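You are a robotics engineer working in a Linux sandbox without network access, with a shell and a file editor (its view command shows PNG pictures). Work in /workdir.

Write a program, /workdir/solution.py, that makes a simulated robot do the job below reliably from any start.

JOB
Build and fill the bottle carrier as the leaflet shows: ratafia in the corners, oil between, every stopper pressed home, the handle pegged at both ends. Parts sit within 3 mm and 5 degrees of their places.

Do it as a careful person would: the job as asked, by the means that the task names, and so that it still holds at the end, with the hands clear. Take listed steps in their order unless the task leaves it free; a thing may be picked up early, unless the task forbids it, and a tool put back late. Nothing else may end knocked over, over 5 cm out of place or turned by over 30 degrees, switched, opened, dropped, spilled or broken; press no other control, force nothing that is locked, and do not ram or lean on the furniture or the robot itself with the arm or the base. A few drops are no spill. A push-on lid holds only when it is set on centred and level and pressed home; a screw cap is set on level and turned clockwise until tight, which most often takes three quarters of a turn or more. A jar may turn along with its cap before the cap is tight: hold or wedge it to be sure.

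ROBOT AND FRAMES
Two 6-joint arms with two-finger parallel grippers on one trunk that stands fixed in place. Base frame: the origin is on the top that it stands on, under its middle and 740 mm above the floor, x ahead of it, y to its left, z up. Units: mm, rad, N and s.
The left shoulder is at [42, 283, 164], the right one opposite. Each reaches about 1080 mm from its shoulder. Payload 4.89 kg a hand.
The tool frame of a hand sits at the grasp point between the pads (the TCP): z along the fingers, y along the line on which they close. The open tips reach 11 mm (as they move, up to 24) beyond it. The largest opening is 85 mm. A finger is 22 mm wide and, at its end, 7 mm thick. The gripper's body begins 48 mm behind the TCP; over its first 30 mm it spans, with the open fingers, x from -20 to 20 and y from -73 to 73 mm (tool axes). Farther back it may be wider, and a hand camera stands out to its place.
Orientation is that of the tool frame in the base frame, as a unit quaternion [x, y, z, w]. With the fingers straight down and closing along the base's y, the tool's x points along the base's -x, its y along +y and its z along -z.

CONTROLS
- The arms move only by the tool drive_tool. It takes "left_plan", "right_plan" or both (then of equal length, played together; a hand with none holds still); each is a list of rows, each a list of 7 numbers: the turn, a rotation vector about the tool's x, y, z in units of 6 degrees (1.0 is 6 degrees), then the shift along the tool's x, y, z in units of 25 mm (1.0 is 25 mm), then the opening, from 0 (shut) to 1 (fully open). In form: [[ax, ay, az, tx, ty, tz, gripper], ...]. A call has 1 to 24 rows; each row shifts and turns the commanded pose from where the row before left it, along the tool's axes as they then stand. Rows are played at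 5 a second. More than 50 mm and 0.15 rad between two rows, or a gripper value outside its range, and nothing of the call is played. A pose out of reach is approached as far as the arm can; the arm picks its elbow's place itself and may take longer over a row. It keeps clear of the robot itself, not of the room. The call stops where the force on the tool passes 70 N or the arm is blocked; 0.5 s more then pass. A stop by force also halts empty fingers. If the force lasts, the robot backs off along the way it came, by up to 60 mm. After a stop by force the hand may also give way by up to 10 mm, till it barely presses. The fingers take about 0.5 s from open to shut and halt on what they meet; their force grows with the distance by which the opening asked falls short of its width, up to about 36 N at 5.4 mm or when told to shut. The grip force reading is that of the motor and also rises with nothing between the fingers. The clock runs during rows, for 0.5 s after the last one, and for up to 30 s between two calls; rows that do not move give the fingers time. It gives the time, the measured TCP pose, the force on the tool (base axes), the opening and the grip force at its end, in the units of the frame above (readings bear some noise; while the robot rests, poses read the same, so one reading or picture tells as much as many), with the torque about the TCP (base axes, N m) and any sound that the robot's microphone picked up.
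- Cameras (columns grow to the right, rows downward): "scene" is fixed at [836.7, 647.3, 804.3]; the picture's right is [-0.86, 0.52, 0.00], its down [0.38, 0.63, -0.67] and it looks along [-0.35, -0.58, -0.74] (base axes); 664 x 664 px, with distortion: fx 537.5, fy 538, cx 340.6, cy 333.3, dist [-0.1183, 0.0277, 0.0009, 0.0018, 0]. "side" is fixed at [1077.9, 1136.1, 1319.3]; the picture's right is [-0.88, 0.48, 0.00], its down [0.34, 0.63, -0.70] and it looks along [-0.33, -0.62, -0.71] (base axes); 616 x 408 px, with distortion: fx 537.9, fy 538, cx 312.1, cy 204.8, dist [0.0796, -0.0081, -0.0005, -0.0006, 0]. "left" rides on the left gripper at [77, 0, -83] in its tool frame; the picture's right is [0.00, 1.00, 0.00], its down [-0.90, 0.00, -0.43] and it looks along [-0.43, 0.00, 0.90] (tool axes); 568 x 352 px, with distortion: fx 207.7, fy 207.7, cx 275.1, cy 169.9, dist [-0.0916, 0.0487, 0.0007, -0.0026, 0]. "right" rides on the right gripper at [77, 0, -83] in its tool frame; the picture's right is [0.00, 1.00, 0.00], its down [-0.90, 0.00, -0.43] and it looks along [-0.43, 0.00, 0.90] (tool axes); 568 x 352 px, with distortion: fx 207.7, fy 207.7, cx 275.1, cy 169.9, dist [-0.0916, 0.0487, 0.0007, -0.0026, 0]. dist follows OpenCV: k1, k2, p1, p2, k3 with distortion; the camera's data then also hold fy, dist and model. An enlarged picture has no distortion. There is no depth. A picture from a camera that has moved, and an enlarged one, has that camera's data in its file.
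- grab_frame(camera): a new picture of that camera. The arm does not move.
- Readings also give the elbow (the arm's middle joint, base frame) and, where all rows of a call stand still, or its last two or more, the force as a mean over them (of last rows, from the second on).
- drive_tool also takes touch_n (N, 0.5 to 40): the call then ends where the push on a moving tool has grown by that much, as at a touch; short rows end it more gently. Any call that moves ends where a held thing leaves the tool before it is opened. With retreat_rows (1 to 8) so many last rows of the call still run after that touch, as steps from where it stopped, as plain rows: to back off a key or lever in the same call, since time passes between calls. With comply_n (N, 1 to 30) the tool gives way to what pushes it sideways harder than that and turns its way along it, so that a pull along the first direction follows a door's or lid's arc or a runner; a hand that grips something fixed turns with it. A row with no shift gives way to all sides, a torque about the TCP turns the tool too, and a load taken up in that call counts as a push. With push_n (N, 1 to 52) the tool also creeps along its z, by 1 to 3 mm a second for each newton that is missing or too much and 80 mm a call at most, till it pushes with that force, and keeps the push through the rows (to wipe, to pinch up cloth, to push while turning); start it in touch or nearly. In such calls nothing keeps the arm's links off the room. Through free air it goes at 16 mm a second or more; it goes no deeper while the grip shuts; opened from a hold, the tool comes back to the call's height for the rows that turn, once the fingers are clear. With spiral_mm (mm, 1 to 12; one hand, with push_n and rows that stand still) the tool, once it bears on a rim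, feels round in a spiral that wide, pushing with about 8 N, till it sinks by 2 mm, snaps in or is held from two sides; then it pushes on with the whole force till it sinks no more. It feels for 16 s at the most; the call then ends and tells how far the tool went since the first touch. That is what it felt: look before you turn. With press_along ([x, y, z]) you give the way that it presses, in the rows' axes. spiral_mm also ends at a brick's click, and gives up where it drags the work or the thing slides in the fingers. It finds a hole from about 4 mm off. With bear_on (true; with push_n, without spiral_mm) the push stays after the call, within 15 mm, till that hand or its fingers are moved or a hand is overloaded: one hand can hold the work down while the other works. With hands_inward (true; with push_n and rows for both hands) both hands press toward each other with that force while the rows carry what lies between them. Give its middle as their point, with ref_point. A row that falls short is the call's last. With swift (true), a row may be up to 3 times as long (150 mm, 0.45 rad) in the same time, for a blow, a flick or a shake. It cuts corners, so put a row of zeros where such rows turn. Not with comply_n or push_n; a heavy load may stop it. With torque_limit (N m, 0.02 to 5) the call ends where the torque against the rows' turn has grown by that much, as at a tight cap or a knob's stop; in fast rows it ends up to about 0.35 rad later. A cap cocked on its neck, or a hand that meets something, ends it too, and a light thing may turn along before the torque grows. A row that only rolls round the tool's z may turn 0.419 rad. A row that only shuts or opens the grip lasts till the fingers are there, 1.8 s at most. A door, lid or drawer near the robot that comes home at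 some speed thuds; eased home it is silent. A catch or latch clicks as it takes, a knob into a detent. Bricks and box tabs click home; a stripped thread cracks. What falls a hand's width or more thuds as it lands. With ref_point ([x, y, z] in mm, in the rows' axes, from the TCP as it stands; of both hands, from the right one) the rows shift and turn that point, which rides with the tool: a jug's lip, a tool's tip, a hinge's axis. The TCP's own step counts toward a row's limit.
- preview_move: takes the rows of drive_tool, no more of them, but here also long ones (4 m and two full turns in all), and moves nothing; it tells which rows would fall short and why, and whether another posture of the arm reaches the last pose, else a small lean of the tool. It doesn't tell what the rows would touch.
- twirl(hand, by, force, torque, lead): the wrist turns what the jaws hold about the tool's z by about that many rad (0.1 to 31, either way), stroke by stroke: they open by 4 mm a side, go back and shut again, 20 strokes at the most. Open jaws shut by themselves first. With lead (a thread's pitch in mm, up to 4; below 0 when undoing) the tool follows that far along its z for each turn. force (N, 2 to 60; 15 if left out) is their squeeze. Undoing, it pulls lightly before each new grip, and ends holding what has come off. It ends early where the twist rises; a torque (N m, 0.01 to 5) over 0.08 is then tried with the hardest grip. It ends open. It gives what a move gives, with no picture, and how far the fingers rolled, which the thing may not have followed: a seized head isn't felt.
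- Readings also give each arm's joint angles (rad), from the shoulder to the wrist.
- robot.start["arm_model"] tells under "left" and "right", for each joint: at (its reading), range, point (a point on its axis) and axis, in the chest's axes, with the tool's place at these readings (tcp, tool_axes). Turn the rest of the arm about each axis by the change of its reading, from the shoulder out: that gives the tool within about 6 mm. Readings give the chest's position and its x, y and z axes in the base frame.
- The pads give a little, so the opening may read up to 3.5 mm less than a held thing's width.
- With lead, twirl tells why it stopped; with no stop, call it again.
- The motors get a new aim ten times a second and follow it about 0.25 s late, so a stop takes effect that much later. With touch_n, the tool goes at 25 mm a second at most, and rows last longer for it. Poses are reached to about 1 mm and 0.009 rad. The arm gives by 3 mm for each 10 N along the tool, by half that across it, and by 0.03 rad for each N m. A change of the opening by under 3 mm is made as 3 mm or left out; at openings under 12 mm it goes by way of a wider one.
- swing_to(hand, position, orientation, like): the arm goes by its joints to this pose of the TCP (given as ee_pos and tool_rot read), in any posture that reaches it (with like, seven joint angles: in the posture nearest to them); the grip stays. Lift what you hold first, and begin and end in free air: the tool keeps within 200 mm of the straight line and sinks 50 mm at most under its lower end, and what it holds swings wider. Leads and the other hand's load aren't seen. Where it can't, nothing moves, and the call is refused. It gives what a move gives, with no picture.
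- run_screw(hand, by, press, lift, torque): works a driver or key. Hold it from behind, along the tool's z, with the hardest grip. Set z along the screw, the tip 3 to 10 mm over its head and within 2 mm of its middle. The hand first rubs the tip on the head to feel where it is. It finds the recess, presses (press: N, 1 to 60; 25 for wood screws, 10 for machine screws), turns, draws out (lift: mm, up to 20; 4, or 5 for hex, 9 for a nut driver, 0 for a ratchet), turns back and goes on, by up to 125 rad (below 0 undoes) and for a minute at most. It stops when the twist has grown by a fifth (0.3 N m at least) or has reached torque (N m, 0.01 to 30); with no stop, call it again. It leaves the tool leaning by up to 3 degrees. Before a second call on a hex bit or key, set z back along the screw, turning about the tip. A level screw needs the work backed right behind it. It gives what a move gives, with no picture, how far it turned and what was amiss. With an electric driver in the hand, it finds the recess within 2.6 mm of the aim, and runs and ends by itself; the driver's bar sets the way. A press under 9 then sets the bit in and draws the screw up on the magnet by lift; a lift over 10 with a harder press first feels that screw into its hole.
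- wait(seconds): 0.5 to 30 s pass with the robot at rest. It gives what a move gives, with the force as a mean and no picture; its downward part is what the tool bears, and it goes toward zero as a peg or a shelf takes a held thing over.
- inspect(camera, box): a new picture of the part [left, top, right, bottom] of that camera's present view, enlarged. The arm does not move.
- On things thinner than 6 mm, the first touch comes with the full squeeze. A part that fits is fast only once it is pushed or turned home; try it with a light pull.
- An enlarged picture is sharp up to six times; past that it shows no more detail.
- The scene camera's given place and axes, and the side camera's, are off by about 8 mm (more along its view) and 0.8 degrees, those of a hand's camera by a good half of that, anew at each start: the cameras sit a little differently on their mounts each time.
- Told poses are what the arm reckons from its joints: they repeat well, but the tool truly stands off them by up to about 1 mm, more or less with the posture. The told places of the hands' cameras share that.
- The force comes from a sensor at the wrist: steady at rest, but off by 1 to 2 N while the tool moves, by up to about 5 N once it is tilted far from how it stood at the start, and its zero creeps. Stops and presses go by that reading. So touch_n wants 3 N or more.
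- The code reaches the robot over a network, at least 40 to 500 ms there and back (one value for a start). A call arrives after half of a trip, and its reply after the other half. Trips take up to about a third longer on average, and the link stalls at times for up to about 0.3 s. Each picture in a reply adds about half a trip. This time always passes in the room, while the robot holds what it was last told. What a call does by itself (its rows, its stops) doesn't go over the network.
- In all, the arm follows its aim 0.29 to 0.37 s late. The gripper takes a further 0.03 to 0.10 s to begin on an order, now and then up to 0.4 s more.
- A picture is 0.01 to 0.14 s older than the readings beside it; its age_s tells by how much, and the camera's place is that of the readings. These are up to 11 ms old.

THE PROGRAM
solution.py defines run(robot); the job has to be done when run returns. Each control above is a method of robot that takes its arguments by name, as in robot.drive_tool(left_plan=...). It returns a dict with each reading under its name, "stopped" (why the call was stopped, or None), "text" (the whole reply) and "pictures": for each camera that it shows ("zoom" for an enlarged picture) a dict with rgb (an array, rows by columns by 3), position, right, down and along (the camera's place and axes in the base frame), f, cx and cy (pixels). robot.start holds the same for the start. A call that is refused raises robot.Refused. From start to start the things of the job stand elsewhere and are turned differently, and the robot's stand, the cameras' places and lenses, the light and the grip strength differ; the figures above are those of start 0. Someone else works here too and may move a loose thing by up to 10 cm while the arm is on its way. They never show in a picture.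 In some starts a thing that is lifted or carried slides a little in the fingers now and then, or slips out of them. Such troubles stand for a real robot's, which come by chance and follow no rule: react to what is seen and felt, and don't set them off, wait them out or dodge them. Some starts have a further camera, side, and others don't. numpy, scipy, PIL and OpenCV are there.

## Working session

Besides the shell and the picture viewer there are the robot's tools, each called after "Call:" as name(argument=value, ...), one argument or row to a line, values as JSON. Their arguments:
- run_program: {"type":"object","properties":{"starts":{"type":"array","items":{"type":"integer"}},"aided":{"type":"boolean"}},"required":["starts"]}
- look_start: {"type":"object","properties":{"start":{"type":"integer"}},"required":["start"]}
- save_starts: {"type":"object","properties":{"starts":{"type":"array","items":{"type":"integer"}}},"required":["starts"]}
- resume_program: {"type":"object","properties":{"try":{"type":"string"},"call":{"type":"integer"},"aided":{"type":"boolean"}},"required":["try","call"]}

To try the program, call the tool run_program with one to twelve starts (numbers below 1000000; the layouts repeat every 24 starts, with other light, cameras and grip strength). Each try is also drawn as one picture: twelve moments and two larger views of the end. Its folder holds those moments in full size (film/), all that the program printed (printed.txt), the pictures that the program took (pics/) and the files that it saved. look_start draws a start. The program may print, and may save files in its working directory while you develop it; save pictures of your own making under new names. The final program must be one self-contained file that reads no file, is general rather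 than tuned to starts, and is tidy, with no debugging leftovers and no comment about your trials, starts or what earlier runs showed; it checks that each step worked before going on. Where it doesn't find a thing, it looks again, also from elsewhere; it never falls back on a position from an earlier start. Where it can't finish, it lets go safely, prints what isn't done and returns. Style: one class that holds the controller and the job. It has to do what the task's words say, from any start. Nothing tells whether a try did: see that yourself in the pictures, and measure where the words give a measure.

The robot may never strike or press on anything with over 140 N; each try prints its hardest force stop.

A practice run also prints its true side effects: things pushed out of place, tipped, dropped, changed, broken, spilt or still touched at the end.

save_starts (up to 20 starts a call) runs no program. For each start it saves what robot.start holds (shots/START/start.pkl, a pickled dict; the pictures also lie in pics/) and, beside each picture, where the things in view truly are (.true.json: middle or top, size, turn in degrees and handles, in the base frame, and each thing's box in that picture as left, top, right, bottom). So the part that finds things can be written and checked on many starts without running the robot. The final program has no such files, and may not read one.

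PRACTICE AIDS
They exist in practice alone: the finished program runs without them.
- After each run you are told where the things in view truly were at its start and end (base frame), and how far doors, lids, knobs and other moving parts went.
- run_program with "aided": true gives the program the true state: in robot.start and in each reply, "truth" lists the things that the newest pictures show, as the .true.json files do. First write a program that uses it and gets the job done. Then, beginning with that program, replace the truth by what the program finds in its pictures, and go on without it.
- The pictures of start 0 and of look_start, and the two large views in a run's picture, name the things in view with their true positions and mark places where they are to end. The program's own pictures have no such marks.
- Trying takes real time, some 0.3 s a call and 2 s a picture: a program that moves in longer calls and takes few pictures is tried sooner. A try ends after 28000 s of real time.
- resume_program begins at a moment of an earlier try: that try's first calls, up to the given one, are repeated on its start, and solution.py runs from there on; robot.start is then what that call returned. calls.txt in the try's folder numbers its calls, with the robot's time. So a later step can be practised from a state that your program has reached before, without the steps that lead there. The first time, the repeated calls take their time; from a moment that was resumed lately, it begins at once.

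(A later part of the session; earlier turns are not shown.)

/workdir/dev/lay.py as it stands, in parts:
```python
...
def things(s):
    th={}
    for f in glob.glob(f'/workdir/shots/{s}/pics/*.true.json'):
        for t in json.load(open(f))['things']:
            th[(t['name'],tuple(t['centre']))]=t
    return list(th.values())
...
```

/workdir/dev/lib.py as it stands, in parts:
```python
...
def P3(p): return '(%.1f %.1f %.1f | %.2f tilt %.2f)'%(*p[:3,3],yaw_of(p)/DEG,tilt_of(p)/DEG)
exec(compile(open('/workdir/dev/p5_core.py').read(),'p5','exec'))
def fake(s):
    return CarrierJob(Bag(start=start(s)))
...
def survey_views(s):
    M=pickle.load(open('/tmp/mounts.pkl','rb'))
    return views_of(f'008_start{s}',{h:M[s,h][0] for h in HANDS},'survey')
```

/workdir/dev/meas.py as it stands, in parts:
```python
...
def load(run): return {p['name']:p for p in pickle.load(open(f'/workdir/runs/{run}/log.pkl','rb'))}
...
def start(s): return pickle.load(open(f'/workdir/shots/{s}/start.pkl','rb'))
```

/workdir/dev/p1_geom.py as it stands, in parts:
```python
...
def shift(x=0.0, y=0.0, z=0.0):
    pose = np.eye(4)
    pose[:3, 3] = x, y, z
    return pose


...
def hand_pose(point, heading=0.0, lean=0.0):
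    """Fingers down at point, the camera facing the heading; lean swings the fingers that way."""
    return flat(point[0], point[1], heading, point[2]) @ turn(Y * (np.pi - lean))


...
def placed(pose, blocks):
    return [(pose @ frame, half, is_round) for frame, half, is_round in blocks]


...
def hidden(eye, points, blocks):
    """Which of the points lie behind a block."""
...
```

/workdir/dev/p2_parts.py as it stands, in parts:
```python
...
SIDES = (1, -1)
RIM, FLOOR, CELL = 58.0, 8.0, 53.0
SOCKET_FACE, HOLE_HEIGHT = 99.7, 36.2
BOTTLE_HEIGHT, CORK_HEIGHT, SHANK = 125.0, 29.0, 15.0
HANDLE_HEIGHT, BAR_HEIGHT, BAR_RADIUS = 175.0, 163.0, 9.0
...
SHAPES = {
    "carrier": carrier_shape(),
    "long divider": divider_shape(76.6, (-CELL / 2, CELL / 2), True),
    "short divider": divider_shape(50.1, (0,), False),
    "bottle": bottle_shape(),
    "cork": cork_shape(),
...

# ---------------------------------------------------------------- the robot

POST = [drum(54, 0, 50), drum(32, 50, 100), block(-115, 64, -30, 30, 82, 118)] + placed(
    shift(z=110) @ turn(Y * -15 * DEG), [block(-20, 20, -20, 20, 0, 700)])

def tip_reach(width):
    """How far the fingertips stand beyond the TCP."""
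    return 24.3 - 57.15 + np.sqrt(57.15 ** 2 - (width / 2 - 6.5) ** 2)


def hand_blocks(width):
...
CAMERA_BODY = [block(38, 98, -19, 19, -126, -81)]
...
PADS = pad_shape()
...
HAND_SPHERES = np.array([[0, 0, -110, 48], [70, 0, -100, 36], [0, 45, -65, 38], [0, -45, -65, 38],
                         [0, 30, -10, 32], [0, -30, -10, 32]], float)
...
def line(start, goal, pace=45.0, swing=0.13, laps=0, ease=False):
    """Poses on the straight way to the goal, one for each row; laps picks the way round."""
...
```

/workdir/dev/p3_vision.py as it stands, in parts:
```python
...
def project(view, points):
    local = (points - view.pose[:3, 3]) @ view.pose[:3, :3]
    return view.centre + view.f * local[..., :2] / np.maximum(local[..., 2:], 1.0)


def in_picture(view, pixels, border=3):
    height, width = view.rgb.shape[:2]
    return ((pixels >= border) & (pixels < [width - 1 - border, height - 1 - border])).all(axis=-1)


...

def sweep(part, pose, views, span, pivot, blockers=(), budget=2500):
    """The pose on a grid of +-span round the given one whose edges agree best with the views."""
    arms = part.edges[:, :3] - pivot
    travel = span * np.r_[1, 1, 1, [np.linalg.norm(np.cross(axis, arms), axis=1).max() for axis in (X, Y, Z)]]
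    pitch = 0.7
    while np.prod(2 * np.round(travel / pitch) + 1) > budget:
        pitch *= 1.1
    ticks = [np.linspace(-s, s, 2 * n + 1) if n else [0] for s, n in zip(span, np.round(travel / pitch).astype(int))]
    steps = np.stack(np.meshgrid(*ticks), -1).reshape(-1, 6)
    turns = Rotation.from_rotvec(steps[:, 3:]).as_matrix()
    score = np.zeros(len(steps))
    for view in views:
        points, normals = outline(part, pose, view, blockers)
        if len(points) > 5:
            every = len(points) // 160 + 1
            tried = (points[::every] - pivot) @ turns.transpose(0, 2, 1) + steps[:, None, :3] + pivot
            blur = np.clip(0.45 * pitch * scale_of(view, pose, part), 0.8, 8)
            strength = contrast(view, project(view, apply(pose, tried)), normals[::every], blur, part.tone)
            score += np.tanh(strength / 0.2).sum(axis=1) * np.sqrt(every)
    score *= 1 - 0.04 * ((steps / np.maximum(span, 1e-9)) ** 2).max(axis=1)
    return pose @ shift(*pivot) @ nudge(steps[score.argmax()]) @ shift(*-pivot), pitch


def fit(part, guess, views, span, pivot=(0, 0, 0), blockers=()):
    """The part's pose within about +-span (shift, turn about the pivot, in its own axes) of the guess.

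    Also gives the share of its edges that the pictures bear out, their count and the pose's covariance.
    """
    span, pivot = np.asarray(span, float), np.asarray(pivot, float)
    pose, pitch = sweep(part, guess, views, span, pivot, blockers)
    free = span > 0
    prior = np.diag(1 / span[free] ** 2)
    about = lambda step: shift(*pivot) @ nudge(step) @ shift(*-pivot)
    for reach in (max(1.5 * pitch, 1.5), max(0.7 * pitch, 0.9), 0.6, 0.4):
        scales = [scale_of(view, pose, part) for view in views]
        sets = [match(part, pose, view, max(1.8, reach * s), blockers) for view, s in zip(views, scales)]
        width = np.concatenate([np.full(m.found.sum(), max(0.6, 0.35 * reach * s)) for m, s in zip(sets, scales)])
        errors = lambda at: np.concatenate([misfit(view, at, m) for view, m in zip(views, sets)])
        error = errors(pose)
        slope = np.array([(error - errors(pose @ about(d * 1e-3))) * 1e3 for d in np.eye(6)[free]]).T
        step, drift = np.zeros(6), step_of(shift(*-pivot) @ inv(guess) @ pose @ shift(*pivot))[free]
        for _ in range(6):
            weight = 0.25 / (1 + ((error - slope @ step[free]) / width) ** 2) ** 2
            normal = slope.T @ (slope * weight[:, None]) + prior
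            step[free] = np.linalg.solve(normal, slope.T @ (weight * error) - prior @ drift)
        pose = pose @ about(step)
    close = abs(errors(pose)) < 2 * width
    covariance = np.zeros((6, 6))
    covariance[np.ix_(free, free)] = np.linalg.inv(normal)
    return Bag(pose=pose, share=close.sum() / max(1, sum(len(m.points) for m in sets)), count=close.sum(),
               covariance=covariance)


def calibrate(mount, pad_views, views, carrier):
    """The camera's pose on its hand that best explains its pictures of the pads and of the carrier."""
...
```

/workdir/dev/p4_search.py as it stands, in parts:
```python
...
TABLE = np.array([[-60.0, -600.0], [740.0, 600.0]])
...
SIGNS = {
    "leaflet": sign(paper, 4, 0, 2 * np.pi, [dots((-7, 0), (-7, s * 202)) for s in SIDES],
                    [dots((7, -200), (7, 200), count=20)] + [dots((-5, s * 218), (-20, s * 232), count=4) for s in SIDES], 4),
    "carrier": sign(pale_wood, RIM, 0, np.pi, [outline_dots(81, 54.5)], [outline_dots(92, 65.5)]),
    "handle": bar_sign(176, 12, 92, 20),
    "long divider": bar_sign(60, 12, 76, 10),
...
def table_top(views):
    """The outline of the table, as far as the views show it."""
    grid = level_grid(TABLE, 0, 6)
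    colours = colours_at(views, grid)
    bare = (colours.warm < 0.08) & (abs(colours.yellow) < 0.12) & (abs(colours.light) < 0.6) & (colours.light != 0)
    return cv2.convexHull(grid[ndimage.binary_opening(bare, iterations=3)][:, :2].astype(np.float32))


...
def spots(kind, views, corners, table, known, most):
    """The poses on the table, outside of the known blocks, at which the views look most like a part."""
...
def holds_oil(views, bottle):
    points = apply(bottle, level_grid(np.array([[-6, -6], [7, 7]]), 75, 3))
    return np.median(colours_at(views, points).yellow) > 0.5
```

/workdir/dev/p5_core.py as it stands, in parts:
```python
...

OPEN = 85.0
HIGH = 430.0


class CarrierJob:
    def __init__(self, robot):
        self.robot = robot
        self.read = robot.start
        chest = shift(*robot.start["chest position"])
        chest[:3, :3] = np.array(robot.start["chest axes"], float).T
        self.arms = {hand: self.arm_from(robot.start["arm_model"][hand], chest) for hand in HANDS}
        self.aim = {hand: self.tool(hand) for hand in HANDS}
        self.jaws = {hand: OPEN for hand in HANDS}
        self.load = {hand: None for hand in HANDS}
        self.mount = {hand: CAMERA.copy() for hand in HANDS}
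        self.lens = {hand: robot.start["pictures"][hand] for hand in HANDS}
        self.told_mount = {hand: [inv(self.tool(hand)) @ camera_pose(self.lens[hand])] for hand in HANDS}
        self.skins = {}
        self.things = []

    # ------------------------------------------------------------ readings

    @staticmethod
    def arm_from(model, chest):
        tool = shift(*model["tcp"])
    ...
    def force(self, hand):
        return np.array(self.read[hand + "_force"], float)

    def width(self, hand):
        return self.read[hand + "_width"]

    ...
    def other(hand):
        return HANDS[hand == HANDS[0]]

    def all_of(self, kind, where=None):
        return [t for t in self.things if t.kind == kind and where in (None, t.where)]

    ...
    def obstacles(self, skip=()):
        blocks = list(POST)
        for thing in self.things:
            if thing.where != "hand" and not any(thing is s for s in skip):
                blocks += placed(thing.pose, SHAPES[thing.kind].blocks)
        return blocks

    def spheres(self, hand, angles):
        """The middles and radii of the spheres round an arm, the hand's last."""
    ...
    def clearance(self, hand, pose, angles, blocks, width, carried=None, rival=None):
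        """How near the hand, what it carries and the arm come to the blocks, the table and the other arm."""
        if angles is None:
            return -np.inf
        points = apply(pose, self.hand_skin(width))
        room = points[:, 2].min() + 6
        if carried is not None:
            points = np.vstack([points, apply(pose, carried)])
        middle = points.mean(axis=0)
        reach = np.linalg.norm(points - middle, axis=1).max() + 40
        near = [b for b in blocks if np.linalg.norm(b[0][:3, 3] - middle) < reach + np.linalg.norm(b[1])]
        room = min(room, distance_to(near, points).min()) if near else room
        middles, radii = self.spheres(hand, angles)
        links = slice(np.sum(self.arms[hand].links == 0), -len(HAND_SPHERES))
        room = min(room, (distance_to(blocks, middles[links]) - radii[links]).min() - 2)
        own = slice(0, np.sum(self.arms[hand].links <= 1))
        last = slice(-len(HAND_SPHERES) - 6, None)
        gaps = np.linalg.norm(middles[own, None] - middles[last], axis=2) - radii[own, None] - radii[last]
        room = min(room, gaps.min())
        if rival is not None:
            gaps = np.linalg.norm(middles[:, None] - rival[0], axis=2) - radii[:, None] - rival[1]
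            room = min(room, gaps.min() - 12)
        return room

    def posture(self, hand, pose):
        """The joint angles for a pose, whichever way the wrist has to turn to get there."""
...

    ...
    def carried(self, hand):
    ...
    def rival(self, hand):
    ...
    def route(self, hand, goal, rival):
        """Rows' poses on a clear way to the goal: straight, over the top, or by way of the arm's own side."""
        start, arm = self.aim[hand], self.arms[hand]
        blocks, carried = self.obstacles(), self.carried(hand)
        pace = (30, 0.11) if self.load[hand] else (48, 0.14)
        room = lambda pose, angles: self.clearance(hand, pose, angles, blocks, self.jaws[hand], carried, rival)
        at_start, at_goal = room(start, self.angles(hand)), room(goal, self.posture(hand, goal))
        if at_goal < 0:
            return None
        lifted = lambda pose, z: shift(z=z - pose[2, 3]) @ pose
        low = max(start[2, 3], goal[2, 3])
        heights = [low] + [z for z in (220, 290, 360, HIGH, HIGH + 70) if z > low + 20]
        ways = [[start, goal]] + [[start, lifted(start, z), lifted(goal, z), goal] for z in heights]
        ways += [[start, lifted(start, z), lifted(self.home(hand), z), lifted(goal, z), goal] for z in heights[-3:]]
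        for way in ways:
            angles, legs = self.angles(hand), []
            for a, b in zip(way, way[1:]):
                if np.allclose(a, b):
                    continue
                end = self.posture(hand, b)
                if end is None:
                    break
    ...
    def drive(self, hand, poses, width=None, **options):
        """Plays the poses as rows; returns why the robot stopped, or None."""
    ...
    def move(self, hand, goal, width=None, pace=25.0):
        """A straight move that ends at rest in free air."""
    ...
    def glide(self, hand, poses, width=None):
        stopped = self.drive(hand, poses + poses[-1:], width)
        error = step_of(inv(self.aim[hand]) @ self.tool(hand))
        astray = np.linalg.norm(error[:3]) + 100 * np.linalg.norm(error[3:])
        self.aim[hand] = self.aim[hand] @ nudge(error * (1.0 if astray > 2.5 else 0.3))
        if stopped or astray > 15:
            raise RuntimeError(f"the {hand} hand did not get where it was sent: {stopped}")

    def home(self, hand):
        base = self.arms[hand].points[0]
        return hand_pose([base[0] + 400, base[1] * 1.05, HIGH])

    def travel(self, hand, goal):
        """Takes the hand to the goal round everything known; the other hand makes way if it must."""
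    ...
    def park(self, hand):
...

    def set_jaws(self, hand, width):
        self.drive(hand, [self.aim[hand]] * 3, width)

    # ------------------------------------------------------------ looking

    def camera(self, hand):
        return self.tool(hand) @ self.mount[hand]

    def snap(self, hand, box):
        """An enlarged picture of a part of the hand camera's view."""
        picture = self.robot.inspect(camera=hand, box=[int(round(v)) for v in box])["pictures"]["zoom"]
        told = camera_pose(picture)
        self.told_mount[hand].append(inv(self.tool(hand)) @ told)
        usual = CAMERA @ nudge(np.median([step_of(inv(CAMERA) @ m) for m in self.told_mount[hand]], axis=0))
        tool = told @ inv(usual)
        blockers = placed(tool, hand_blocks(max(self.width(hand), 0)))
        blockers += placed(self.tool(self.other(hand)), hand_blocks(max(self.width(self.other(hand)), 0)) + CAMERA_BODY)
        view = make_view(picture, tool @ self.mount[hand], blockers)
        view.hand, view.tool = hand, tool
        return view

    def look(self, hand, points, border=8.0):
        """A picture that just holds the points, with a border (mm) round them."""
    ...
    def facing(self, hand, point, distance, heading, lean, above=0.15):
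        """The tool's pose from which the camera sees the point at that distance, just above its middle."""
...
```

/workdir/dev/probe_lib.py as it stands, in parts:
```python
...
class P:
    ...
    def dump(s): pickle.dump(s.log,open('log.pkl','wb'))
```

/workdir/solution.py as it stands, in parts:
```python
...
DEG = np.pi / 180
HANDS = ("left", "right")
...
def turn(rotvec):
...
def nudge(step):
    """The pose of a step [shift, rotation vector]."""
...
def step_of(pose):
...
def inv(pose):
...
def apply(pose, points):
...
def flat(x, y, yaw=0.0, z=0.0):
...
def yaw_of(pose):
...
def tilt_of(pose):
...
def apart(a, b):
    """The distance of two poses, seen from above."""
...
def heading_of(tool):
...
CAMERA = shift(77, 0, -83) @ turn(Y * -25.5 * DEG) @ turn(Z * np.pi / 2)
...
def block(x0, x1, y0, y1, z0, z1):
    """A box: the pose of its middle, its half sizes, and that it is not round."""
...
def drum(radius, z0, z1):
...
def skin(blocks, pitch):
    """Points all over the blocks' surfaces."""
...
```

```bash
cd /workdir/dev; cat >> p4_search.py <<'E'
def best_views(views, pose, most=5):
    """The views that show a place from nearest by."""
    point = pose[:3, 3] + Z * 40
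    showing = [view for view in views if in_picture(view, project(view, point), 15)
               and not hidden(view.pose[:3, 3], point[None], view.blockers)[0]]
    return sorted(showing, key=lambda view: np.linalg.norm(view.pose[:3, 3] - point))[:most]


def find(kind, views, corners, table, known, most):
    """The poses of up to so many parts of a kind, the likeliest first."""
    found = []
    for pose, score in spots(kind, views, corners, table, known, most + 3):
        seen_in = best_views(views, pose)
        if seen_in:
            spin = 4 * DEG * (SIGNS[kind].period > 0) * (1 + 2 * (kind == "peg"))
            result = fit(SHAPES[kind], pose, seen_in, [6, 6, 0, 0, 0, spin], blockers=known, budget=600)
            found.append((result.pose, score * result.share, score, result.share))
    return sorted(found, key=lambda item: -item[1])


E
sed -i 's/def fit(part, guess, views, span, pivot=(0, 0, 0), blockers=()):/def fit(part, guess, views, span, pivot=(0, 0, 0), blockers=(), budget=2500):/; s/pose, pitch = sweep(part, guess, views, span, pivot, blockers)/pose, pitch = sweep(part, guess, views, span, pivot, blockers, budget)/; s/def sweep(part, pose, views, span, pivot, blockers=(), budget=2500):/def sweep(part, pose, views, span, pivot, blockers, budget):/' p3_vision.py
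cat > /tmp/a.py <<'E'
exec(open('/workdir/dev/lib.py').read())
N={'leaflet':1,'carrier':1,'handle':1,'long divider':1,'short divider':2,'cork':6,'bottle':6,'peg':2}
NM={'carrier':'wooden','handle':'carrier handle','bottle':'small','peg':'peg','cork':'cork'}
HOLD={'handle':'stand','long divider':'rack','short divider':'rack','cork':'tray'}
for s in map(int,sys.argv[1:]):
    V=survey_views(s); T=truth_of(s); known=list(POST); top=table_top(V); print('start',s); j=fake(s)
    for v in V:
      for h in HANDS:
        m,r=j.spheres(h,j.posture(h,v.tool if h==v.hand else hand_pose([440,280*(1 if h=='left' else -1),430])))
        k=(j.arms[h].links<=1).sum()
        v.blockers+=[(shift(*c),np.ones(3)*rr*.85,False) for c,rr in zip(m[:k:2],r[:k:2])]
    for kind,n in N.items():
        t0=time.time(); F=find(kind,V,TABLE,top,known,n); o=''
        for k,(p,tot,sc,sh) in enumerate(F):
            c=[t for t in T if NM.get(kind,kind) in t['name']]
            d=min([np.hypot(*(p[:2,3]-t['centre'][:2])) for t in c]) if c else -1
            o+=('| ' if k==n else '')+'%.0f/%.0f(%.0f) '%(sc*100,sh*100,d)
            if k<n: known+=placed(p,SHAPES[kind].blocks)+(placed(shift(z=-p[2,3])@p,SHAPES[HOLD[kind]].blocks) if kind in HOLD else [])
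            if kind=='leaflet' and k==0:
                for v in V: v.blockers+=placed(p,SHAPES[kind].blocks)
        print('  ',kind[:7],'%.0fs'%(time.time()-t0),o)
E
python3 /tmp/a.py 0 2 15 > /tmp/o1 2>&1 & python3 /tmp/a.py 10 13 21 > /tmp/o2 2>&1; wait; cat /tmp/o1 /tmp/o2
```

```text
start 0
   leaflet 2s 100/76(-1) | 62/54(-1) 55/46(-1) 49/33(-1) 
   carrier 4s 101/92(1) | 52/52(17) 50/34(38) 48/34(37) 
   handle 4s 100/93(1) | 35/15(139) 30/11(153) 35/7(143) 
   long di 2s 88/90(2) | 32/22(715) 
   short d 2s 97/95(1) 91/92(2) | 38/32(727) 35/25(700) 36/23(729) 
   cork 1s 116/94(1) 105/98(49) 100/100(1) 97/94(2) 92/97(49) 92/94(49) | 59/19(193) 49/18(839) 
   bottle 3s 156/88(1) 153/85(1) 148/86(1) 138/89(2) 92/84(1) 80/90(2) 
   peg 3s 91/92(9) 89/92(12) | 30/17(450) 
start 2
   leaflet 2s 100/88(-1) | 56/24(-1) 58/22(-1) 49/20(-1) 
   carrier 3s 90/88(0) | 45/42(19) 44/35(37) 44/33(37) 
   handle 3s 91/88(1) 
   long di 2s 71/78(0) 
   short d 2s 90/87(0) 90/80(0) 
   cork 1s 97/93(2) 94/94(2) 103/85(2) 96/87(50) 89/94(50) 90/92(50) | 49/49(537) 
   bottle 3s 204/72(0) 123/84(1) 122/68(1) 107/64(1) 75/86(1) 71/82(1) | 37/17(375) 31/14(401) 
   peg 3s 85/90(11) 86/87(11) | 31/61(244) 41/20(525) 46/18(487) 
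start 15
   leaflet 2s 87/50(-1) | 57/43(-1) 46/44(-1) 48/14(-1) 
   carrier 3s 84/96(1) | 49/40(25) 50/38(37) 48/38(39) 
   handle 3s 98/91(1) | 36/33(415) 31/16(169) 34/12(128) 
   long di 1s 80/89(2) | 54/46(651) 
   short d 1s 82/88(1) 55/88(1) | 48/48(624) 41/48(470) 
   cork 1s 105/91(48) 114/82(0) 100/90(48) 98/85(0) 102/79(1) 90/87(48) | 52/19(247) 
   bottle 2s 138/89(1) 139/87(2) 142/83(2) 73/89(1) 72/89(1) 32/48(14) | 34/40(43) 34/28(514) 35/21(486) 
   peg 2s 78/89(10) 68/100(10) | 47/40(58) 46/13(431) 45/0(128) 
start 10
   leaflet 2s 82/81(-1) | 54/46(-1) 63/31(-1) 54/16(-1) 
   carrier 3s 97/93(0) | 50/58(17) 47/37(30) 47/36(37) 
   handle 3s 83/68(7) 
   long di 1s 69/90(1) 
   short d 1s 84/93(1) 80/86(1) 
   cork 1s 104/100(0) 104/100(0) 99/99(1) 97/98(48) 96/99(48) 101/93(48) | 49/20(211) 
   bottle 3s 178/87(0) 133/90(1) 133/73(1) 109/74(1) 84/90(0) 79/89(1) | 39/36(402) 33/25(245) 46/9(312) 
   peg 3s 89/89(10) 83/94(11) | 52/61(407) 39/54(132) 37/19(429) 
start 13
   leaflet 2s 85/81(-1) | 54/26(-1) 52/26(-1) 52/20(-1) 
   carrier 3s 93/89(1) | 52/52(16) 44/38(37) 47/35(37) 
   handle 3s 97/93(1) | 32/16(174) 36/8(169) 30/6(335) 
   long di 2s 79/88(0) 
   short d 2s 82/94(0) 82/81(1) 
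   cork 1s 109/96(1) 105/95(47) 99/97(1) 97/97(48) 92/99(1) 99/88(47) | 37/29(266) 47/15(261) 
   bottle 3s 151/85(0) 147/86(0) 148/84(0) 144/82(1) 100/96(1) 79/88(0) | 35/30(389) 32/17(351) 
   peg 3s 91/90(11) 84/86(11) | 38/59(487) 53/18(492) 38/19(258) 
start 21
   leaflet 2s 92/83(-1) | 60/40(-1) 66/28(-1) 
   carrier 3s 95/93(1) | 53/59(15) 47/43(18) 48/37(37) 
   handle 3s 89/96(1) 
   long di 2s 38/84(1) | 40/61(270) 
   short d 1s 77/85(1) 61/87(1) | 37/43(281) 
   cork 1s 103/94(2) 101/93(2) 99/94(50) 112/82(2) 103/88(49) 97/94(50) | 69/20(406) 71/13(423) 65/9(452) 
   bottle 2s 142/85(2) 157/76(1) 132/84(1) 114/89(2) 122/83(2) 72/89(2) | 34/21(343) 47/14(379) 
   peg 3s 86/95(12) 90/89(12) | 54/62(410) 54/52(391) 47/36(377) 
```

```bash
cd /workdir/dev; python3 - <<'E'
s=open('p4_search.py').read()
s=s.replace('''            found.append((result.pose, score * result.share, score, result.share))
    return sorted(found, key=lambda item: -item[1])
''','''            if result.share > (0.4 if kind == "leaflet" else 0.58) and score * result.share > 0.28:
                found.append((score * result.share, result.pose))
    return [pose for _, pose in sorted(found, key=lambda item: -item[0])[:most]]
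''')
open('p4_search.py','w').write(s)

s=open('p5_core.py').read()
s=s.replace('''OPEN = 85.0
HIGH = 430.0

''','''OPEN = 85.0
HIGH = 430.0
WIDE_BOX, PADS_BOX = (85, 0, 465, 235), (145, 150, 405, 311)
HOLDERS = {"long divider": "rack", "short divider": "rack", "cork": "tray", "handle": "stand"}


class Trouble(Exception):
    """A step did not work out."""

''')
s=s.replace('RuntimeError','Trouble')
s=s.replace('''        self.skins = {}
        self.things = []
''','''        self.skins = {}
        self.things = []
        self.walls = [block(-400, -195, -900, 900, 0, 1200)]
        self.table = None
        self.carrier = None
        self.seats = seats()
''')
s=s.replace('''        blocks = list(POST)
        for thing in self.things:
            if thing.where != "hand" and not any(thing is s for s in skip):
                blocks += placed(thing.pose, SHAPES[thing.kind].blocks)
        return blocks
''','''        things = [t for t in self.things if t.where != "hand" and not any(t is s for s in skip)]
        return POST + self.walls + [b for t in things for b in placed(t.pose, SHAPES[t.kind].blocks)]
''')
s=s.replace('''        links = slice(np.sum(self.arms[hand].links == 0), -len(HAND_SPHERES))
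''','''        links = slice(0, -len(HAND_SPHERES))
''')
s=s.replace('''        low = max(start[2, 3], goal[2, 3])
        heights = [low] + [z for z in (220, 290, 360, HIGH, HIGH + 70) if z > low + 20]
        ways = [[start, goal]] + [[start, lifted(start, z), lifted(goal, z), goal] for z in heights]
''','''        hanging = 25 if carried is None else max(25, carried[:, 2].max())
        low = max(start[2, 3], goal[2, 3], (150 + hanging) * (apart(start, goal) > 40))
        heights = [low] + [z for z in (220, 290, 360, HIGH, HIGH + 70) if z > low + 20]
        ways = [[start, goal]] * bool(apart(start, goal) <= 40 or min(start[2, 3], goal[2, 3]) > 150 + hanging)
        ways += [[start, lifted(start, z), lifted(goal, z), goal] for z in heights]
''')
s=s.replace('''        blockers = placed(tool, hand_blocks(max(self.width(hand), 0)))
        blockers += placed(self.tool(self.other(hand)), hand_blocks(max(self.width(self.other(hand)), 0)) + CAMERA_BODY)
''','''        blockers = placed(tool, hand_blocks(self.width(hand)))
        blockers += placed(self.tool(self.other(hand)), hand_blocks(self.width(self.other(hand))) + CAMERA_BODY)
        for side in HANDS:
            upper = np.flatnonzero(self.arms[side].links <= 1)[::2]
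            middles, radii = self.spheres(side, self.angles(side))
            blockers += [(shift(*middles[k]), np.full(3, 0.85 * radii[k]), False) for k in upper]
''')
s=s.replace('''        return self.read[hand + "_width"]''','''        return max(self.read[hand + "_width"], 0.0)''')
s=s.replace('''    def set_jaws(self, hand, width):
        self.drive(hand, [self.aim[hand]] * 3, width)
''','''    def set_jaws(self, hand, width):
        self.drive(hand, [self.aim[hand]] * 3, width)

    def settle(self, hand, goal, tolerance=0.25):
        """Corrects the aim until the tool really stands at the goal."""
        for _ in range(5):
            error = step_of(inv(self.tool(hand)) @ goal)
            if np.linalg.norm(error[:3]) < tolerance and np.linalg.norm(error[3:]) < tolerance / 100:
                return
            if self.drive(hand, line(self.aim[hand], self.aim[hand] @ nudge(error), 10, 0.05) + [self.aim[hand] @ nudge(error)]):
                raise Trouble(f"the {hand} hand was stopped while it was aiming")

    def feel(self, hand, way, force, pace=4.0):
        """Moves by the way (base axes) until the push has grown by the force; returns whether it did."""
        stopped = self.drive(hand, line(self.aim[hand], shift(*way) @ self.aim[hand], pace), touch_n=force)
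        return stopped is not None
''')
open('p5_core.py','w').write(s)

s=open('p2_parts.py').read()
s=s.replace('''

# ---------------------------------------------------------------- the robot
''','''

def seats():
    """The places in the carrier, in the leaflet's order."""
    cells = [(x, y) for x in (0, CELL, -CELL) for y in (CELL / 2, -CELL / 2)]
    places = [("long divider", flat(0, 0, 0, FLOOR))]
    places += [("short divider", flat(s * CELL / 2, 0, np.pi / 2, FLOOR)) for s in SIDES]
    places += [("bottle", flat(x, y, 0, FLOOR)) for x, y in cells]
    places += [("cork", flat(x, y, 0, FLOOR + BOTTLE_HEIGHT - SHANK)) for x, y in cells]
    places += [("handle", flat(0, 0, 0, SOCKET_FLOOR))]
    places += [("peg", flat(s * (SOCKET_FACE + 9), 0, np.pi * (s > 0), HOLE_HEIGHT)) for s in SIDES]
    return [Bag(kind=kind, pose=pose, oil=kind == "bottle" and pose[0, 3] == 0, part=None) for kind, pose in places]


def handling(grasps, thick, opening, hover, turns, loose, held):
    """How a part is taken and put.

    grasps: the tool's poses on it; thick and opening: the jaws' width on it and round it; hover: the
    height of the last look; turns: in how many turns about z it fits its place; loose and held: how
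    far (mm, degrees) it may be from where it is expected, on the table and in the fingers.
    """
    scale = np.array([1, 1, 1, DEG, DEG, DEG])
    return Bag(grasps=grasps, thick=thick, opening=opening, hover=hover, loose=loose * scale, held=held * scale,
               turns=[turn(Z * 2 * np.pi * k / turns) for k in range(turns)])


def pinches(tips, thick, count, lean=0.0):
    """Tool poses all round that put the tips of the shut fingers at that point."""
    return [turn(Z * 2 * np.pi * k / count) @ hand_pose(tips, 0, lean) @ shift(z=-tip_reach(thick)) for k in range(count)]


# ---------------------------------------------------------------- the robot
''')
s=s.replace("SOCKET_FACE, HOLE_HEIGHT = 99.7, 36.2","SOCKET_FACE, SOCKET_FLOOR, HOLE_HEIGHT = 99.7, 8.0, 36.2")
s+='''HANDLING = {
    "carrier": handling(pinches((0, 54.5, 36), 8, 2) + pinches((0, -54.5, 36), 8, 2), 8, 26, 150, 1,
                        (8, 8, 0, 0, 0, 4), (6, 2, 6, 3, 3, 2)),
    "long divider": handling(pinches((0, 0, 32), 5, 2), 5, 22, 90, 2, (8, 8, 0, 2, 0, 5), (9, 0.7, 9, 1, 8, 1)),
    "short divider": handling(pinches((24, 0, 32), 5, 2), 5, 22, 70, 2, (8, 8, 0, 2, 0, 5), (9, 0.7, 9, 1, 8, 1)),
    "bottle": handling(pinches((0, 0, 104), 25, 12), 25, 42, 70, 12, (8, 8, 0, 0, 0, 0), (6, 0.7, 8, 1, 6, 0)),
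    "cork": handling(pinches((0, 0, 16.5), 27, 16), 27, 38, 70, 12, (8, 8, 0, 0, 0, 0), (5, 0.7, 4, 0, 6, 0)),
    "handle": handling(pinches((0, 0, BAR_HEIGHT - 9), 18, 2), 18, 42, 110, 2, (8, 8, 0, 7, 0, 5), (9, 0.7, 6, 6, 5, 1)),
    "peg": handling(pinches((-2.5, 0, -3), 18, 1, 25 * DEG), 18, 32, 60, 1, (8, 8, 0, 0, 0, 25), (4, 0.7, 4, 0, 10, 2)),
}


'''
open('p2_parts.py','w').write(s)
E
cat > p6_job.py <<'E'
    # ------------------------------------------------------------ finding the things

    def scan(self, spots_and_headings, pad_views=None):
        """Wide pictures from high above the table, by each hand in turn on its own side."""
        views = []
        for hand, side in zip(HANDS, SIDES):
            for x, y, heading in spots_and_headings:
                try:
                    self.travel(hand, hand_pose([x, side * y, HIGH], side * heading * DEG))
                except Trouble:
                    continue
                views.append(self.snap(hand, WIDE_BOX))
                if pad_views is not None and y > 200:
                    pad_views.append(self.snap(hand, PADS_BOX))
            self.park(hand)
        return views

    def calibrate_cameras(self, views, pad_views):
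        """Finds how each camera really sits on its hand."""
        own = lambda some, hand: [view for view in some if view.hand == hand]
        for view in pad_views:
            view.blockers = []
        for hand in HANDS:
            for view in own(pad_views, hand):
                view.pose = CAMERA
            self.mount[hand] = inv(fit(PADS, np.eye(4), own(pad_views, hand), [13, 13, 13, 0, 0, 0]).pose) @ CAMERA
        for view in views + pad_views:
            view.pose = view.tool @ self.mount[view.hand]
        for carrier in find("carrier", views, TABLE, table_top(views), POST, 1):
            mounts = {hand: calibrate(self.mount[hand], own(pad_views, hand), own(views, hand), carrier) for hand in HANDS}
            if all(mount is not None for mount in mounts.values()):
                self.mount = mounts
                return True
        return False

    def take_stock(self, views):
        """Renews the list of things from wide pictures; returns whether all that is needed is there."""
        self.table = table_top(views)
        self.things = [t for t in self.things if t.where != "table"]
        bases = [b for arm in self.arms.values() for b in placed(flat(*arm.points[0][:2]), [drum(85, 0, 100)])]
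        for kind in ("leaflet", "carrier"):
            old = self.all_of(kind)
            for pose in find(kind, views, TABLE, self.table, POST + bases, 1):
                if not old:
                    self.things.append(Bag(kind=kind, pose=pose, where="fixed"))
                self.place(self.all_of(kind)[0], pose)
            for view in views:
                view.blockers += [b for t in self.all_of("leaflet") for b in placed(t.pose, SHAPES[t.kind].blocks)]
        if not self.all_of("leaflet") or not self.all_of("carrier"):
            return False
        self.carrier = self.all_of("carrier")[0]
        if abs(yaw_of(self.all_of("leaflet")[0].pose)) > np.pi / 2:
            self.walls = [block(800, 1000, -900, 900, 0, 1200)]
        complete = True
        for kind in ("handle", "long divider", "short divider", "cork", "bottle", "peg"):
            needed = sum(seat.kind == kind for seat in self.seats) - len(self.all_of(kind))
            known = self.obstacles(skip=self.all_of(HOLDERS.get(kind))) + bases
            poses = find(kind, views, TABLE, self.table, known, needed) if needed else []
            complete &= len(poses) == needed
            for pose in poses:
                self.things.append(Bag(kind=kind, pose=pose, where="table", oil=kind == "bottle" and holds_oil(views, pose)))
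            for pose in poses if kind in HOLDERS else ():
                if all(apart(pose, holder.pose) > 10 for holder in self.all_of(HOLDERS[kind])):
                    self.things.append(Bag(kind=HOLDERS[kind], pose=flat(*pose[:2, 3], yaw_of(pose)), where="fixed"))
        return complete

    def survey(self):
        """Looks the whole table over, and again from other places if something is missing."""
        first = self.carrier is None
        pad_views = [] if first else None
        views = self.scan([(440, 280, h) for h in (120, 0, -120)] + [(440, 130, h) for h in (-179, -60, 60)], pad_views)
        calibrated = not first or self.calibrate_cameras(views, pad_views)
        if calibrated and self.take_stock(views):
            return
        x = 330 if self.carrier is None else np.clip(self.carrier.pose[0, 3] + 70, 270, 540)
        views += self.scan([(x, 110, h) for h in (90, -30, -150)] + [(x, 260, h) for h in (-170, -50, 70)])
        if calibrated or self.calibrate_cameras(views, pad_views):
            self.take_stock(views)
        if self.carrier is None:
            raise Trouble("the carrier or the leaflet was not found")

    def place(self, thing, pose):
        """Notes a thing's new pose; what sits in the carrier goes with it."""
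        for inside in self.things if thing is self.carrier else ():
            if inside.where == "carrier":
                inside.pose = pose @ inv(thing.pose) @ inside.pose
        thing.pose = pose

    def in_the_way(self, thing):
        """The blocks that may hide a thing."""
        held = [b for hand in HANDS if self.load[hand] and self.load[hand] is not thing
                for b in placed(self.tool(hand) @ self.load[hand].grip, SHAPES[self.load[hand].kind].blocks)]
        return self.obstacles(skip=[thing]) + held

    def measure(self, hand, thing, span=None, view=None):
        """Fits a thing to a close picture; returns whether it is where it was expected."""
        part = SHAPES[thing.kind]
        view = view or self.look(hand, apply(thing.pose, part.skin), 12)
        span = HANDLING[thing.kind].loose if span is None else span
        result = fit(part, thing.pose, [view], span, blockers=self.in_the_way(thing))
        if result.share < 0.5 or result.count < 20:
            return False
        self.place(thing, result.pose)
        return True

    def measure_grip(self, hand, views):
        """Fits the held part to pictures; returns whether it was seen."""
        thing, tool = self.load[hand], self.tool(hand)
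        part, span = SHAPES[thing.kind], HANDLING[thing.kind].held
        pinch = apply(inv(thing.grip), [0, 0, tip_reach(self.width(hand)) - 10])
        across = apply(inv(thing.grip), Y) - apply(inv(thing.grip), 0 * Y)
        if not span[5]:
            thing.grip = thing.grip @ turn(Z * np.arctan2(-across[0], across[1]))
        result = fit(part, tool @ thing.grip, views, span, pivot=pinch, blockers=self.obstacles())
        if result.share < 0.45 or result.count < 20:
            return False
        thing.grip = inv(tool) @ result.pose
        return True

    # ------------------------------------------------------------ taking

    def ease_of(self, hand, pose, width, skip, rise, carried=None, back=Z):
        """How good a pose and the straight way to it are: ample room first, then a natural posture."""
        way = [shift(*back * rise * t) @ pose for t in (1, 0.6, 0.3, 0)]
        room = self.room(hand, way, width, skip, carried, enough=1.0)
        if room <= 1.0:
            return -np.inf
        angles = self.posture(hand, pose)
        return 10 * min(room, 14) ** 0.5 - 1.5 * abs(angles[-1]) - 6 * abs(angles[0]) - 40 * max(abs(angles[-1]) - 2.75, 0)

    def best_grasp(self, hand, thing, grasps=None):
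        way = HANDLING[thing.kind]
        options = [(self.ease_of(hand, thing.pose @ grasp, way.opening, [thing], way.hover), k, grasp)
                   for k, grasp in enumerate(grasps or way.grasps)]
        return max(options)[::2]

    def best_target(self, hand, kind, grip, seat):
        """The way round in which the hand puts a part into its seat best."""
        way, pose = HANDLING[kind], self.carrier.pose @ seat.pose
        width = way.thick + 8
        back, rise = (-pose[:3, 0], 30) if kind == "peg" else (Z, 60)
        skip = [seat.under] if kind == "cork" else []
        options = [(self.ease_of(hand, pose @ spin @ inv(grip), width, skip, rise, back=back), k, seat.pose @ spin)
                   for k, spin in enumerate(way.turns)]
        return max(options)[::2]

    def choose(self, seat):
        """The hand, the part and the grasp that serve a seat best."""
        options = []
        for thing in self.all_of(seat.kind, "table"):
            for hand in HANDS if thing.oil == seat.oil else ():
                ease, grasp = self.best_grasp(hand, thing)
                if ease > -np.inf:
                    options.append((ease + self.best_target(hand, seat.kind, inv(grasp), seat)[0], len(options), hand, thing, grasp))
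        if not options or max(options)[0] == -np.inf:
            return None
        return max(options)[2:]

    def pick(self, hand, thing, grasp):
        """Looks at a thing once more, takes it and lifts it clear."""
        way = HANDLING[thing.kind]
        if self.jaws[hand] != way.opening:
            self.set_jaws(hand, way.opening)
        self.travel(hand, shift(z=way.hover) @ thing.pose @ grasp)
        if not self.measure(hand, thing):
            raise Trouble(f"the {thing.kind} is not where it was")
        goal = thing.pose @ grasp
        self.move(hand, shift(z=32) @ goal)
        self.settle(hand, shift(z=32) @ goal, 0.6)
        if self.feel(hand, -Z * 32, 6, 5):
            raise Trouble(f"the fingers met something on the way to the {thing.kind}")
        self.settle(hand, goal, 0.5)
        grip = inv(self.tool(hand)) @ thing.pose
        self.set_jaws(hand, 0)
        if not -4.2 < self.width(hand) - way.thick < 2.5:
            raise Trouble(f"the fingers did not close on the {thing.kind}")
        thing.grip = shift(y=-(grip @ grasp)[1, 3]) @ grip
        thing.where, self.load[hand] = "hand", thing
        self.move(hand, shift(z=35) @ self.aim[hand], pace=12)

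    def let_go(self, hand, where, width, back):
        """Opens the fingers and draws them back."""
        thing, self.load[hand] = self.load[hand], None
        thing.where = where
        self.place(thing, self.tool(hand) @ thing.grip)
        self.set_jaws(hand, width)
        self.move(hand, shift(*back) @ self.aim[hand], pace=15)

    # ------------------------------------------------------------ putting

    def watch(self, hand, points, normal):
        """Takes the free hand to where its camera sees the points best, facing along the normal."""
        free = self.other(hand)
        blocks = self.obstacles(skip=[self.carrier]) + placed(self.tool(hand), hand_blocks(self.width(hand)) + CAMERA_BODY)
        options = []
        for heading in np.arange(-180, 180, 20) * DEG:
            for lean, distance in ((30 * DEG, 340), (15 * DEG, 340), (30 * DEG, 450)):
                pose = self.facing(free, points.mean(axis=0), distance, heading, lean)
                if self.room(free, [pose], rival=self.rival(free)) > 20:
                    seen = 1 - hidden((pose @ self.mount[free])[:3, 3], points, blocks).mean()
                    square = min(abs(np.cos(heading) * normal[0] + np.sin(heading) * normal[1]), 0.8)
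                    effort = abs(self.posture(free, pose) - self.angles(free)).sum()
                    options.append((3 * seen + 2 * square + lean - distance / 500 - 0.06 * effort, len(options), pose))
        for _, _, pose in sorted(options, reverse=True)[:6]:
            legs = self.route(free, pose, self.rival(free))
            if legs is not None:
                if self.jaws[free] != OPEN:
                    self.set_jaws(free, OPEN)
                self.glide(free, sum(legs, []) or [pose])
                return True
        return False

    def sight(self, hand, watched):
        """Measures the carrier and the part that hangs over it, with the free hand's camera too if it watches."""
        thing, shape = self.load[hand], SHAPES["carrier"]
        points = np.vstack([apply(self.carrier.pose, shape.skin), apply(self.tool(hand) @ thing.grip, SHAPES[thing.kind].skin)])
        views = [self.look(hand, apply(self.carrier.pose, shape.skin), 6), self.look(hand, points[len(shape.skin):], 12)]
        if not self.measure(hand, self.carrier, view=views[0]):
            raise Trouble("the carrier is not where it was")
        if watched:
            view = self.look(self.other(hand), points[points[:, 2] < 150], 8)
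            seen = fit(shape, self.carrier.pose, [view], [3, 3, 2, 0.2 * DEG, 0.2 * DEG, 0.5 * DEG], (0, 0, RIM), self.in_the_way(self.carrier))
            if seen.share > 0.4 and seen.count > 60:
                view.pose = self.carrier.pose @ inv(seen.pose) @ view.pose
                views.append(view)
        if not self.measure_grip(hand, views[1:]):
            raise Trouble(f"the {thing.kind} was not seen in the fingers")

    def over(self, hand, target, way):
        """The tool's pose that holds the part that way (base axes) off its place in the carrier."""
        return shift(*way) @ self.carrier.pose @ target @ inv(self.load[hand].grip)

    def short_of(self, hand, target, back=Z):
        """How far the held part still is from its place."""
        return back @ (self.tool(hand) @ self.load[hand].grip - self.carrier.pose @ target)[:3, 3]

    def put_board(self, hand, seat, target):
        """Slides a divider or the handle down into its grooves."""
        depth = RIM - seat.pose[2, 3]
        self.travel(hand, self.over(hand, target, Z * (depth + 22)))
        ends = SHAPES[seat.kind].skin[SHAPES[seat.kind].skin[:, 2] < 40]
        place = self.carrier.pose @ target
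        watched = self.watch(hand, apply(shift(z=depth + 10) @ place, ends), place[:3, 1])
        self.sight(hand, watched)
        self.move(hand, self.over(hand, target, Z * (depth + 7)))
        self.sight(hand, watched)
        for dx, dy in ((0, 0), (0.6, 0), (-0.6, 0), (0, 0.6), (0, -0.6), (1.2, 0), (-1.2, 0)):
            aside = place[:3, :3] @ [dx, dy, 0]
            self.settle(hand, self.over(hand, target, aside + Z * (depth + 2.5)))
            self.feel(hand, -Z * 8, 4, 1.5) or self.feel(hand, -Z * depth, 7)
            if self.short_of(hand, target) < 2:
                break
            self.move(hand, shift(z=depth + 4 - self.short_of(hand, target)) @ self.aim[hand])
        else:
            raise Trouble(f"the {seat.kind} does not go in")
        self.let_go(hand, "carrier", HANDLING[seat.kind].thick + 12, Z * 70)

    def put_bottle(self, hand, seat, target):
        depth = RIM - FLOOR
        self.travel(hand, self.over(hand, target, Z * (BOTTLE_HEIGHT + 18)))
        self.sight(hand, False)
        self.move(hand, self.over(hand, target, Z * (BOTTLE_HEIGHT + 8)))
        self.move(hand, self.over(hand, target, Z * (depth + 10)), pace=15)
        self.settle(hand, self.over(hand, target, Z * (depth + 10)), 0.5)
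        self.feel(hand, -Z * (depth + 14), 5)
        if self.short_of(hand, target) > 4:
            raise Trouble("the bottle does not go in")
        self.let_go(hand, "carrier", 38, Z * 70)

    def put_cork(self, hand, seat, target):
        bottle = seat.under
        on_bottle = lambda: inv(self.carrier.pose) @ flat(*bottle.pose[:2, 3], yaw_of(self.carrier.pose @ target), seat.pose[2, 3])
        self.travel(hand, self.over(hand, on_bottle(), Z * (SHANK + 30)))
        cork = self.load[hand]
        view = self.look(hand, np.vstack([apply(self.tool(hand), self.carried(hand)), bottle.pose[:3, 3] + Z * 95]), 14)
        if not self.measure_grip(hand, [view]) or not self.measure(hand, bottle, [5, 5, 0, 0, 0, 0], view):
            raise Trouble("the cork or its bottle was not seen")
        self.move(hand, self.over(hand, on_bottle(), Z * (SHANK + 4)), pace=12)
        self.settle(hand, self.over(hand, on_bottle(), Z * (SHANK + 4)), 0.4)
        self.feel(hand, -Z * (SHANK + 14), 25, 2)
        print('cork short', self.short_of(hand, on_bottle()))
        self.drive(hand, [self.tool(hand)] * 2)
        self.let_go(hand, "carrier", 36, Z * 24)
        self.set_jaws(hand, 0)
        self.move(hand, shift(z=-6) @ self.aim[hand])
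        self.feel(hand, -Z * 25, 4, 1.5)
        print('cork top', self.tool(hand)[2, 3] - tip_reach(0))
        self.feel(hand, -Z * 25, 32, 2)
        print('cork top', self.tool(hand)[2, 3] - tip_reach(0))
        self.move(hand, shift(z=60) @ self.tool(hand))
        cork.pose = self.carrier.pose @ on_bottle()

    def put_peg(self, hand, seat, target):
        back = -(self.carrier.pose @ target)[:3, 0]
        self.travel(hand, self.over(hand, target, back * 30))
        self.sight(hand, False)
        self.settle(hand, self.over(hand, target, back * 25), 0.3)
        self.feel(hand, -back * 30, 5, 1.5)
        print('peg short', self.short_of(hand, target, back))
        self.feel(hand, -back * (self.short_of(hand, target, back) + 5), 20, 1.5)
        print('peg short', self.short_of(hand, target, back))
        self.sight(hand, False)
        print('peg short', self.short_of(hand, target, back))
        self.let_go(hand, "carrier", 30, back * 15 + Z * 20)

    def fill(self, seat):
        """Puts a part into a seat."""
        if seat.kind == "cork":
            seat.under = self.seats[[s is seat for s in self.seats].index(True) - 6].part
        choice = self.choose(seat)
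        if choice is None:
            raise Trouble(f"no {seat.kind} can be reached")
        hand, thing, grasp = choice
        self.pick(hand, thing, grasp)
        target = self.best_target(hand, seat.kind, thing.grip, seat)[1]
        {"bottle": self.put_bottle, "cork": self.put_cork, "peg": self.put_peg}.get(seat.kind, self.put_board)(hand, seat, target)
        seat.part = thing

    def work(self):
        for hand in HANDS:
            self.move(hand, shift(z=HIGH - self.aim[hand][2, 3]) @ self.aim[hand])
        self.survey()
        for seat in self.seats:
            self.fill(seat)
        for hand in HANDS:
            self.park(hand)


def run(robot):
    CarrierJob(robot).work()
E
sed -i 's/return hand_pose(\[base\[0\] + 400, base\[1\] \* 1.05, HIGH\])/return hand_pose([base[0] + 380, base[1] * 2 \/ 3, HIGH])/' p5_core.py
cat > x_dev.py <<'E'


# ================================================================ development logging
import pickle as _pk, time as _tm, traceback as _tb, os as _os
_J = Bag(job=None, n=0, fits=[], views={})
def _P(p): return '(%.1f %.1f %.1f|%.1f t%.1f)' % (*p[:3, 3], yaw_of(p) / DEG, tilt_of(p) / DEG)
def _F(v, n=1): return '[' + ' '.join('%.*f' % (n, x) for x in v) + ']'
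_LOG = open('log.txt', 'w')
def _say(*a): print('%6.1f #%d' % (_J.job.read['t'], _J.n), *a, file=_LOG, flush=True)
_print = print
def print(*a, **k):
    if not k: _say('PRINT', *a)
    _print(*a, **k)
class _Robot:
    def __init__(s, r): s.r = r; s.start = r.start; s.Refused = r.Refused
    def __getattr__(s, k):
        def f(**kw):
            _J.n += 1
            return getattr(s.r, k)(**kw)
        return f
_fit = fit
def fit(part, guess, views, span, pivot=(0, 0, 0), blockers=(), budget=2500):
    r = _fit(part, guess, views, span, pivot, blockers, budget)
    if budget != 600 and part is not PADS and _J.job.carrier is not None:
        name = ([k for k in SHAPES if SHAPES[k] is part] + ['other'])[0]
        d = step_of(shift(*-np.array(pivot, float)) @ inv(guess) @ r.pose @ shift(*pivot))
        _say('  fit%d %s %s sh %.2f n %d d' % (len(_J.fits), name, [v.id for v in views], r.share, r.count), _F(d[:3]), _F(d[3:] / DEG), _P(r.pose))
        _J.fits.append(dict(kind=name, guess=guess, pose=r.pose, span=span, pivot=pivot, blockers=list(blockers), views=[(v.id, v.pose) for v in views]))
    return r
def _wrap(name, before=None, after=None):
    old = getattr(CarrierJob, name)
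    def new(s, *a, **k):
        if before: before(s, *a, **k)
        r = old(s, *a, **k)
        if after: after(s, r, *a, **k)
        return r
    setattr(CarrierJob, name, new)
def _snap(s, v, *a):
    v.id = len(_J.views)
    _J.views[v.id] = dict(jpg=cv2.imencode('.jpg', v.rgb, [1, 97])[1], f=v.f, centre=v.centre, hand=v.hand, tool=v.tool, blockers=list(v.blockers), mount=s.mount[v.hand], call=_J.n)
_wrap('snap', after=_snap)
_wrap('drive', after=lambda s, r, h, p, width=None, **o: (r or o or width is not None) and _say('  drive', h, o, 'w', width, '->', s.width(h), _P(s.tool(h)), 'F', _F(s.force(h)), (r or '')[:90], ([l for l in s.read['text'].split('\n') if 'sound' in l or 'hear' in l] or [''])[0][:80]))
_wrap('settle', before=lambda s, h, g, *a: setattr(_J, 'n0', _J.n), after=lambda s, r, h, g, *a: _say('  settle %d' % (_J.n - _J.n0), _F(step_of(inv(s.tool(h)) @ g)[:3], 2), _F(step_of(inv(s.tool(h)) @ g)[3:] / DEG, 2)))
_wrap('pick', before=lambda s, h, t, g: _say('PICK', h, t.kind, _P(t.pose), 'heading %.0f' % (heading_of(t.pose @ g) / DEG), 'cpu %.0f' % _tm.process_time()))
_wrap('watch', after=lambda s, r, h, *a: _say('  watch', r, _P(s.tool(s.other(h)))))
_wrap('short_of', after=lambda s, r, *a: _say('  short %.2f' % r))
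_wrap('take_stock', after=lambda s, r, *a: _say('STOCK', r, ' '.join(t.kind[:6] + _P(t.pose) for t in s.things if t.where == 'table' or t.kind in ('carrier', 'leaflet'))))
def run(robot):
    j = _J.job = CarrierJob(_Robot(robot))
    try:
        j.work()
    except Exception:
        _say(_tb.format_exc()); _print(_tb.format_exc()[-500:])
    _pk.dump(dict(fits=_J.fits, views=_J.views, things=j.things, mount=j.mount, table=j.table), open('dev.pkl', 'wb'))
E
cat > mk.sh <<'E'
cd /workdir; cat dev/p[1-7]_*.py $@ > solution.py; python3 -m py_compile solution.py && wc -l solution.py
E
printf '\n' >> p5_core.py; tail -5 p5_core.py | cat -A | cut -c1-60; sh mk.sh dev/x_dev.py; python3 -c "
import solution"; rm -f /workdir/dev/log.txt
```

```text
        pose = hand_pose([0, 0, 0], heading, lean)$
        camera = pose @ self.mount[hand]$
        return shift(*(point - camera[:3, :3] @ unit(Z - Y *
$
$
1444 solution.py
```

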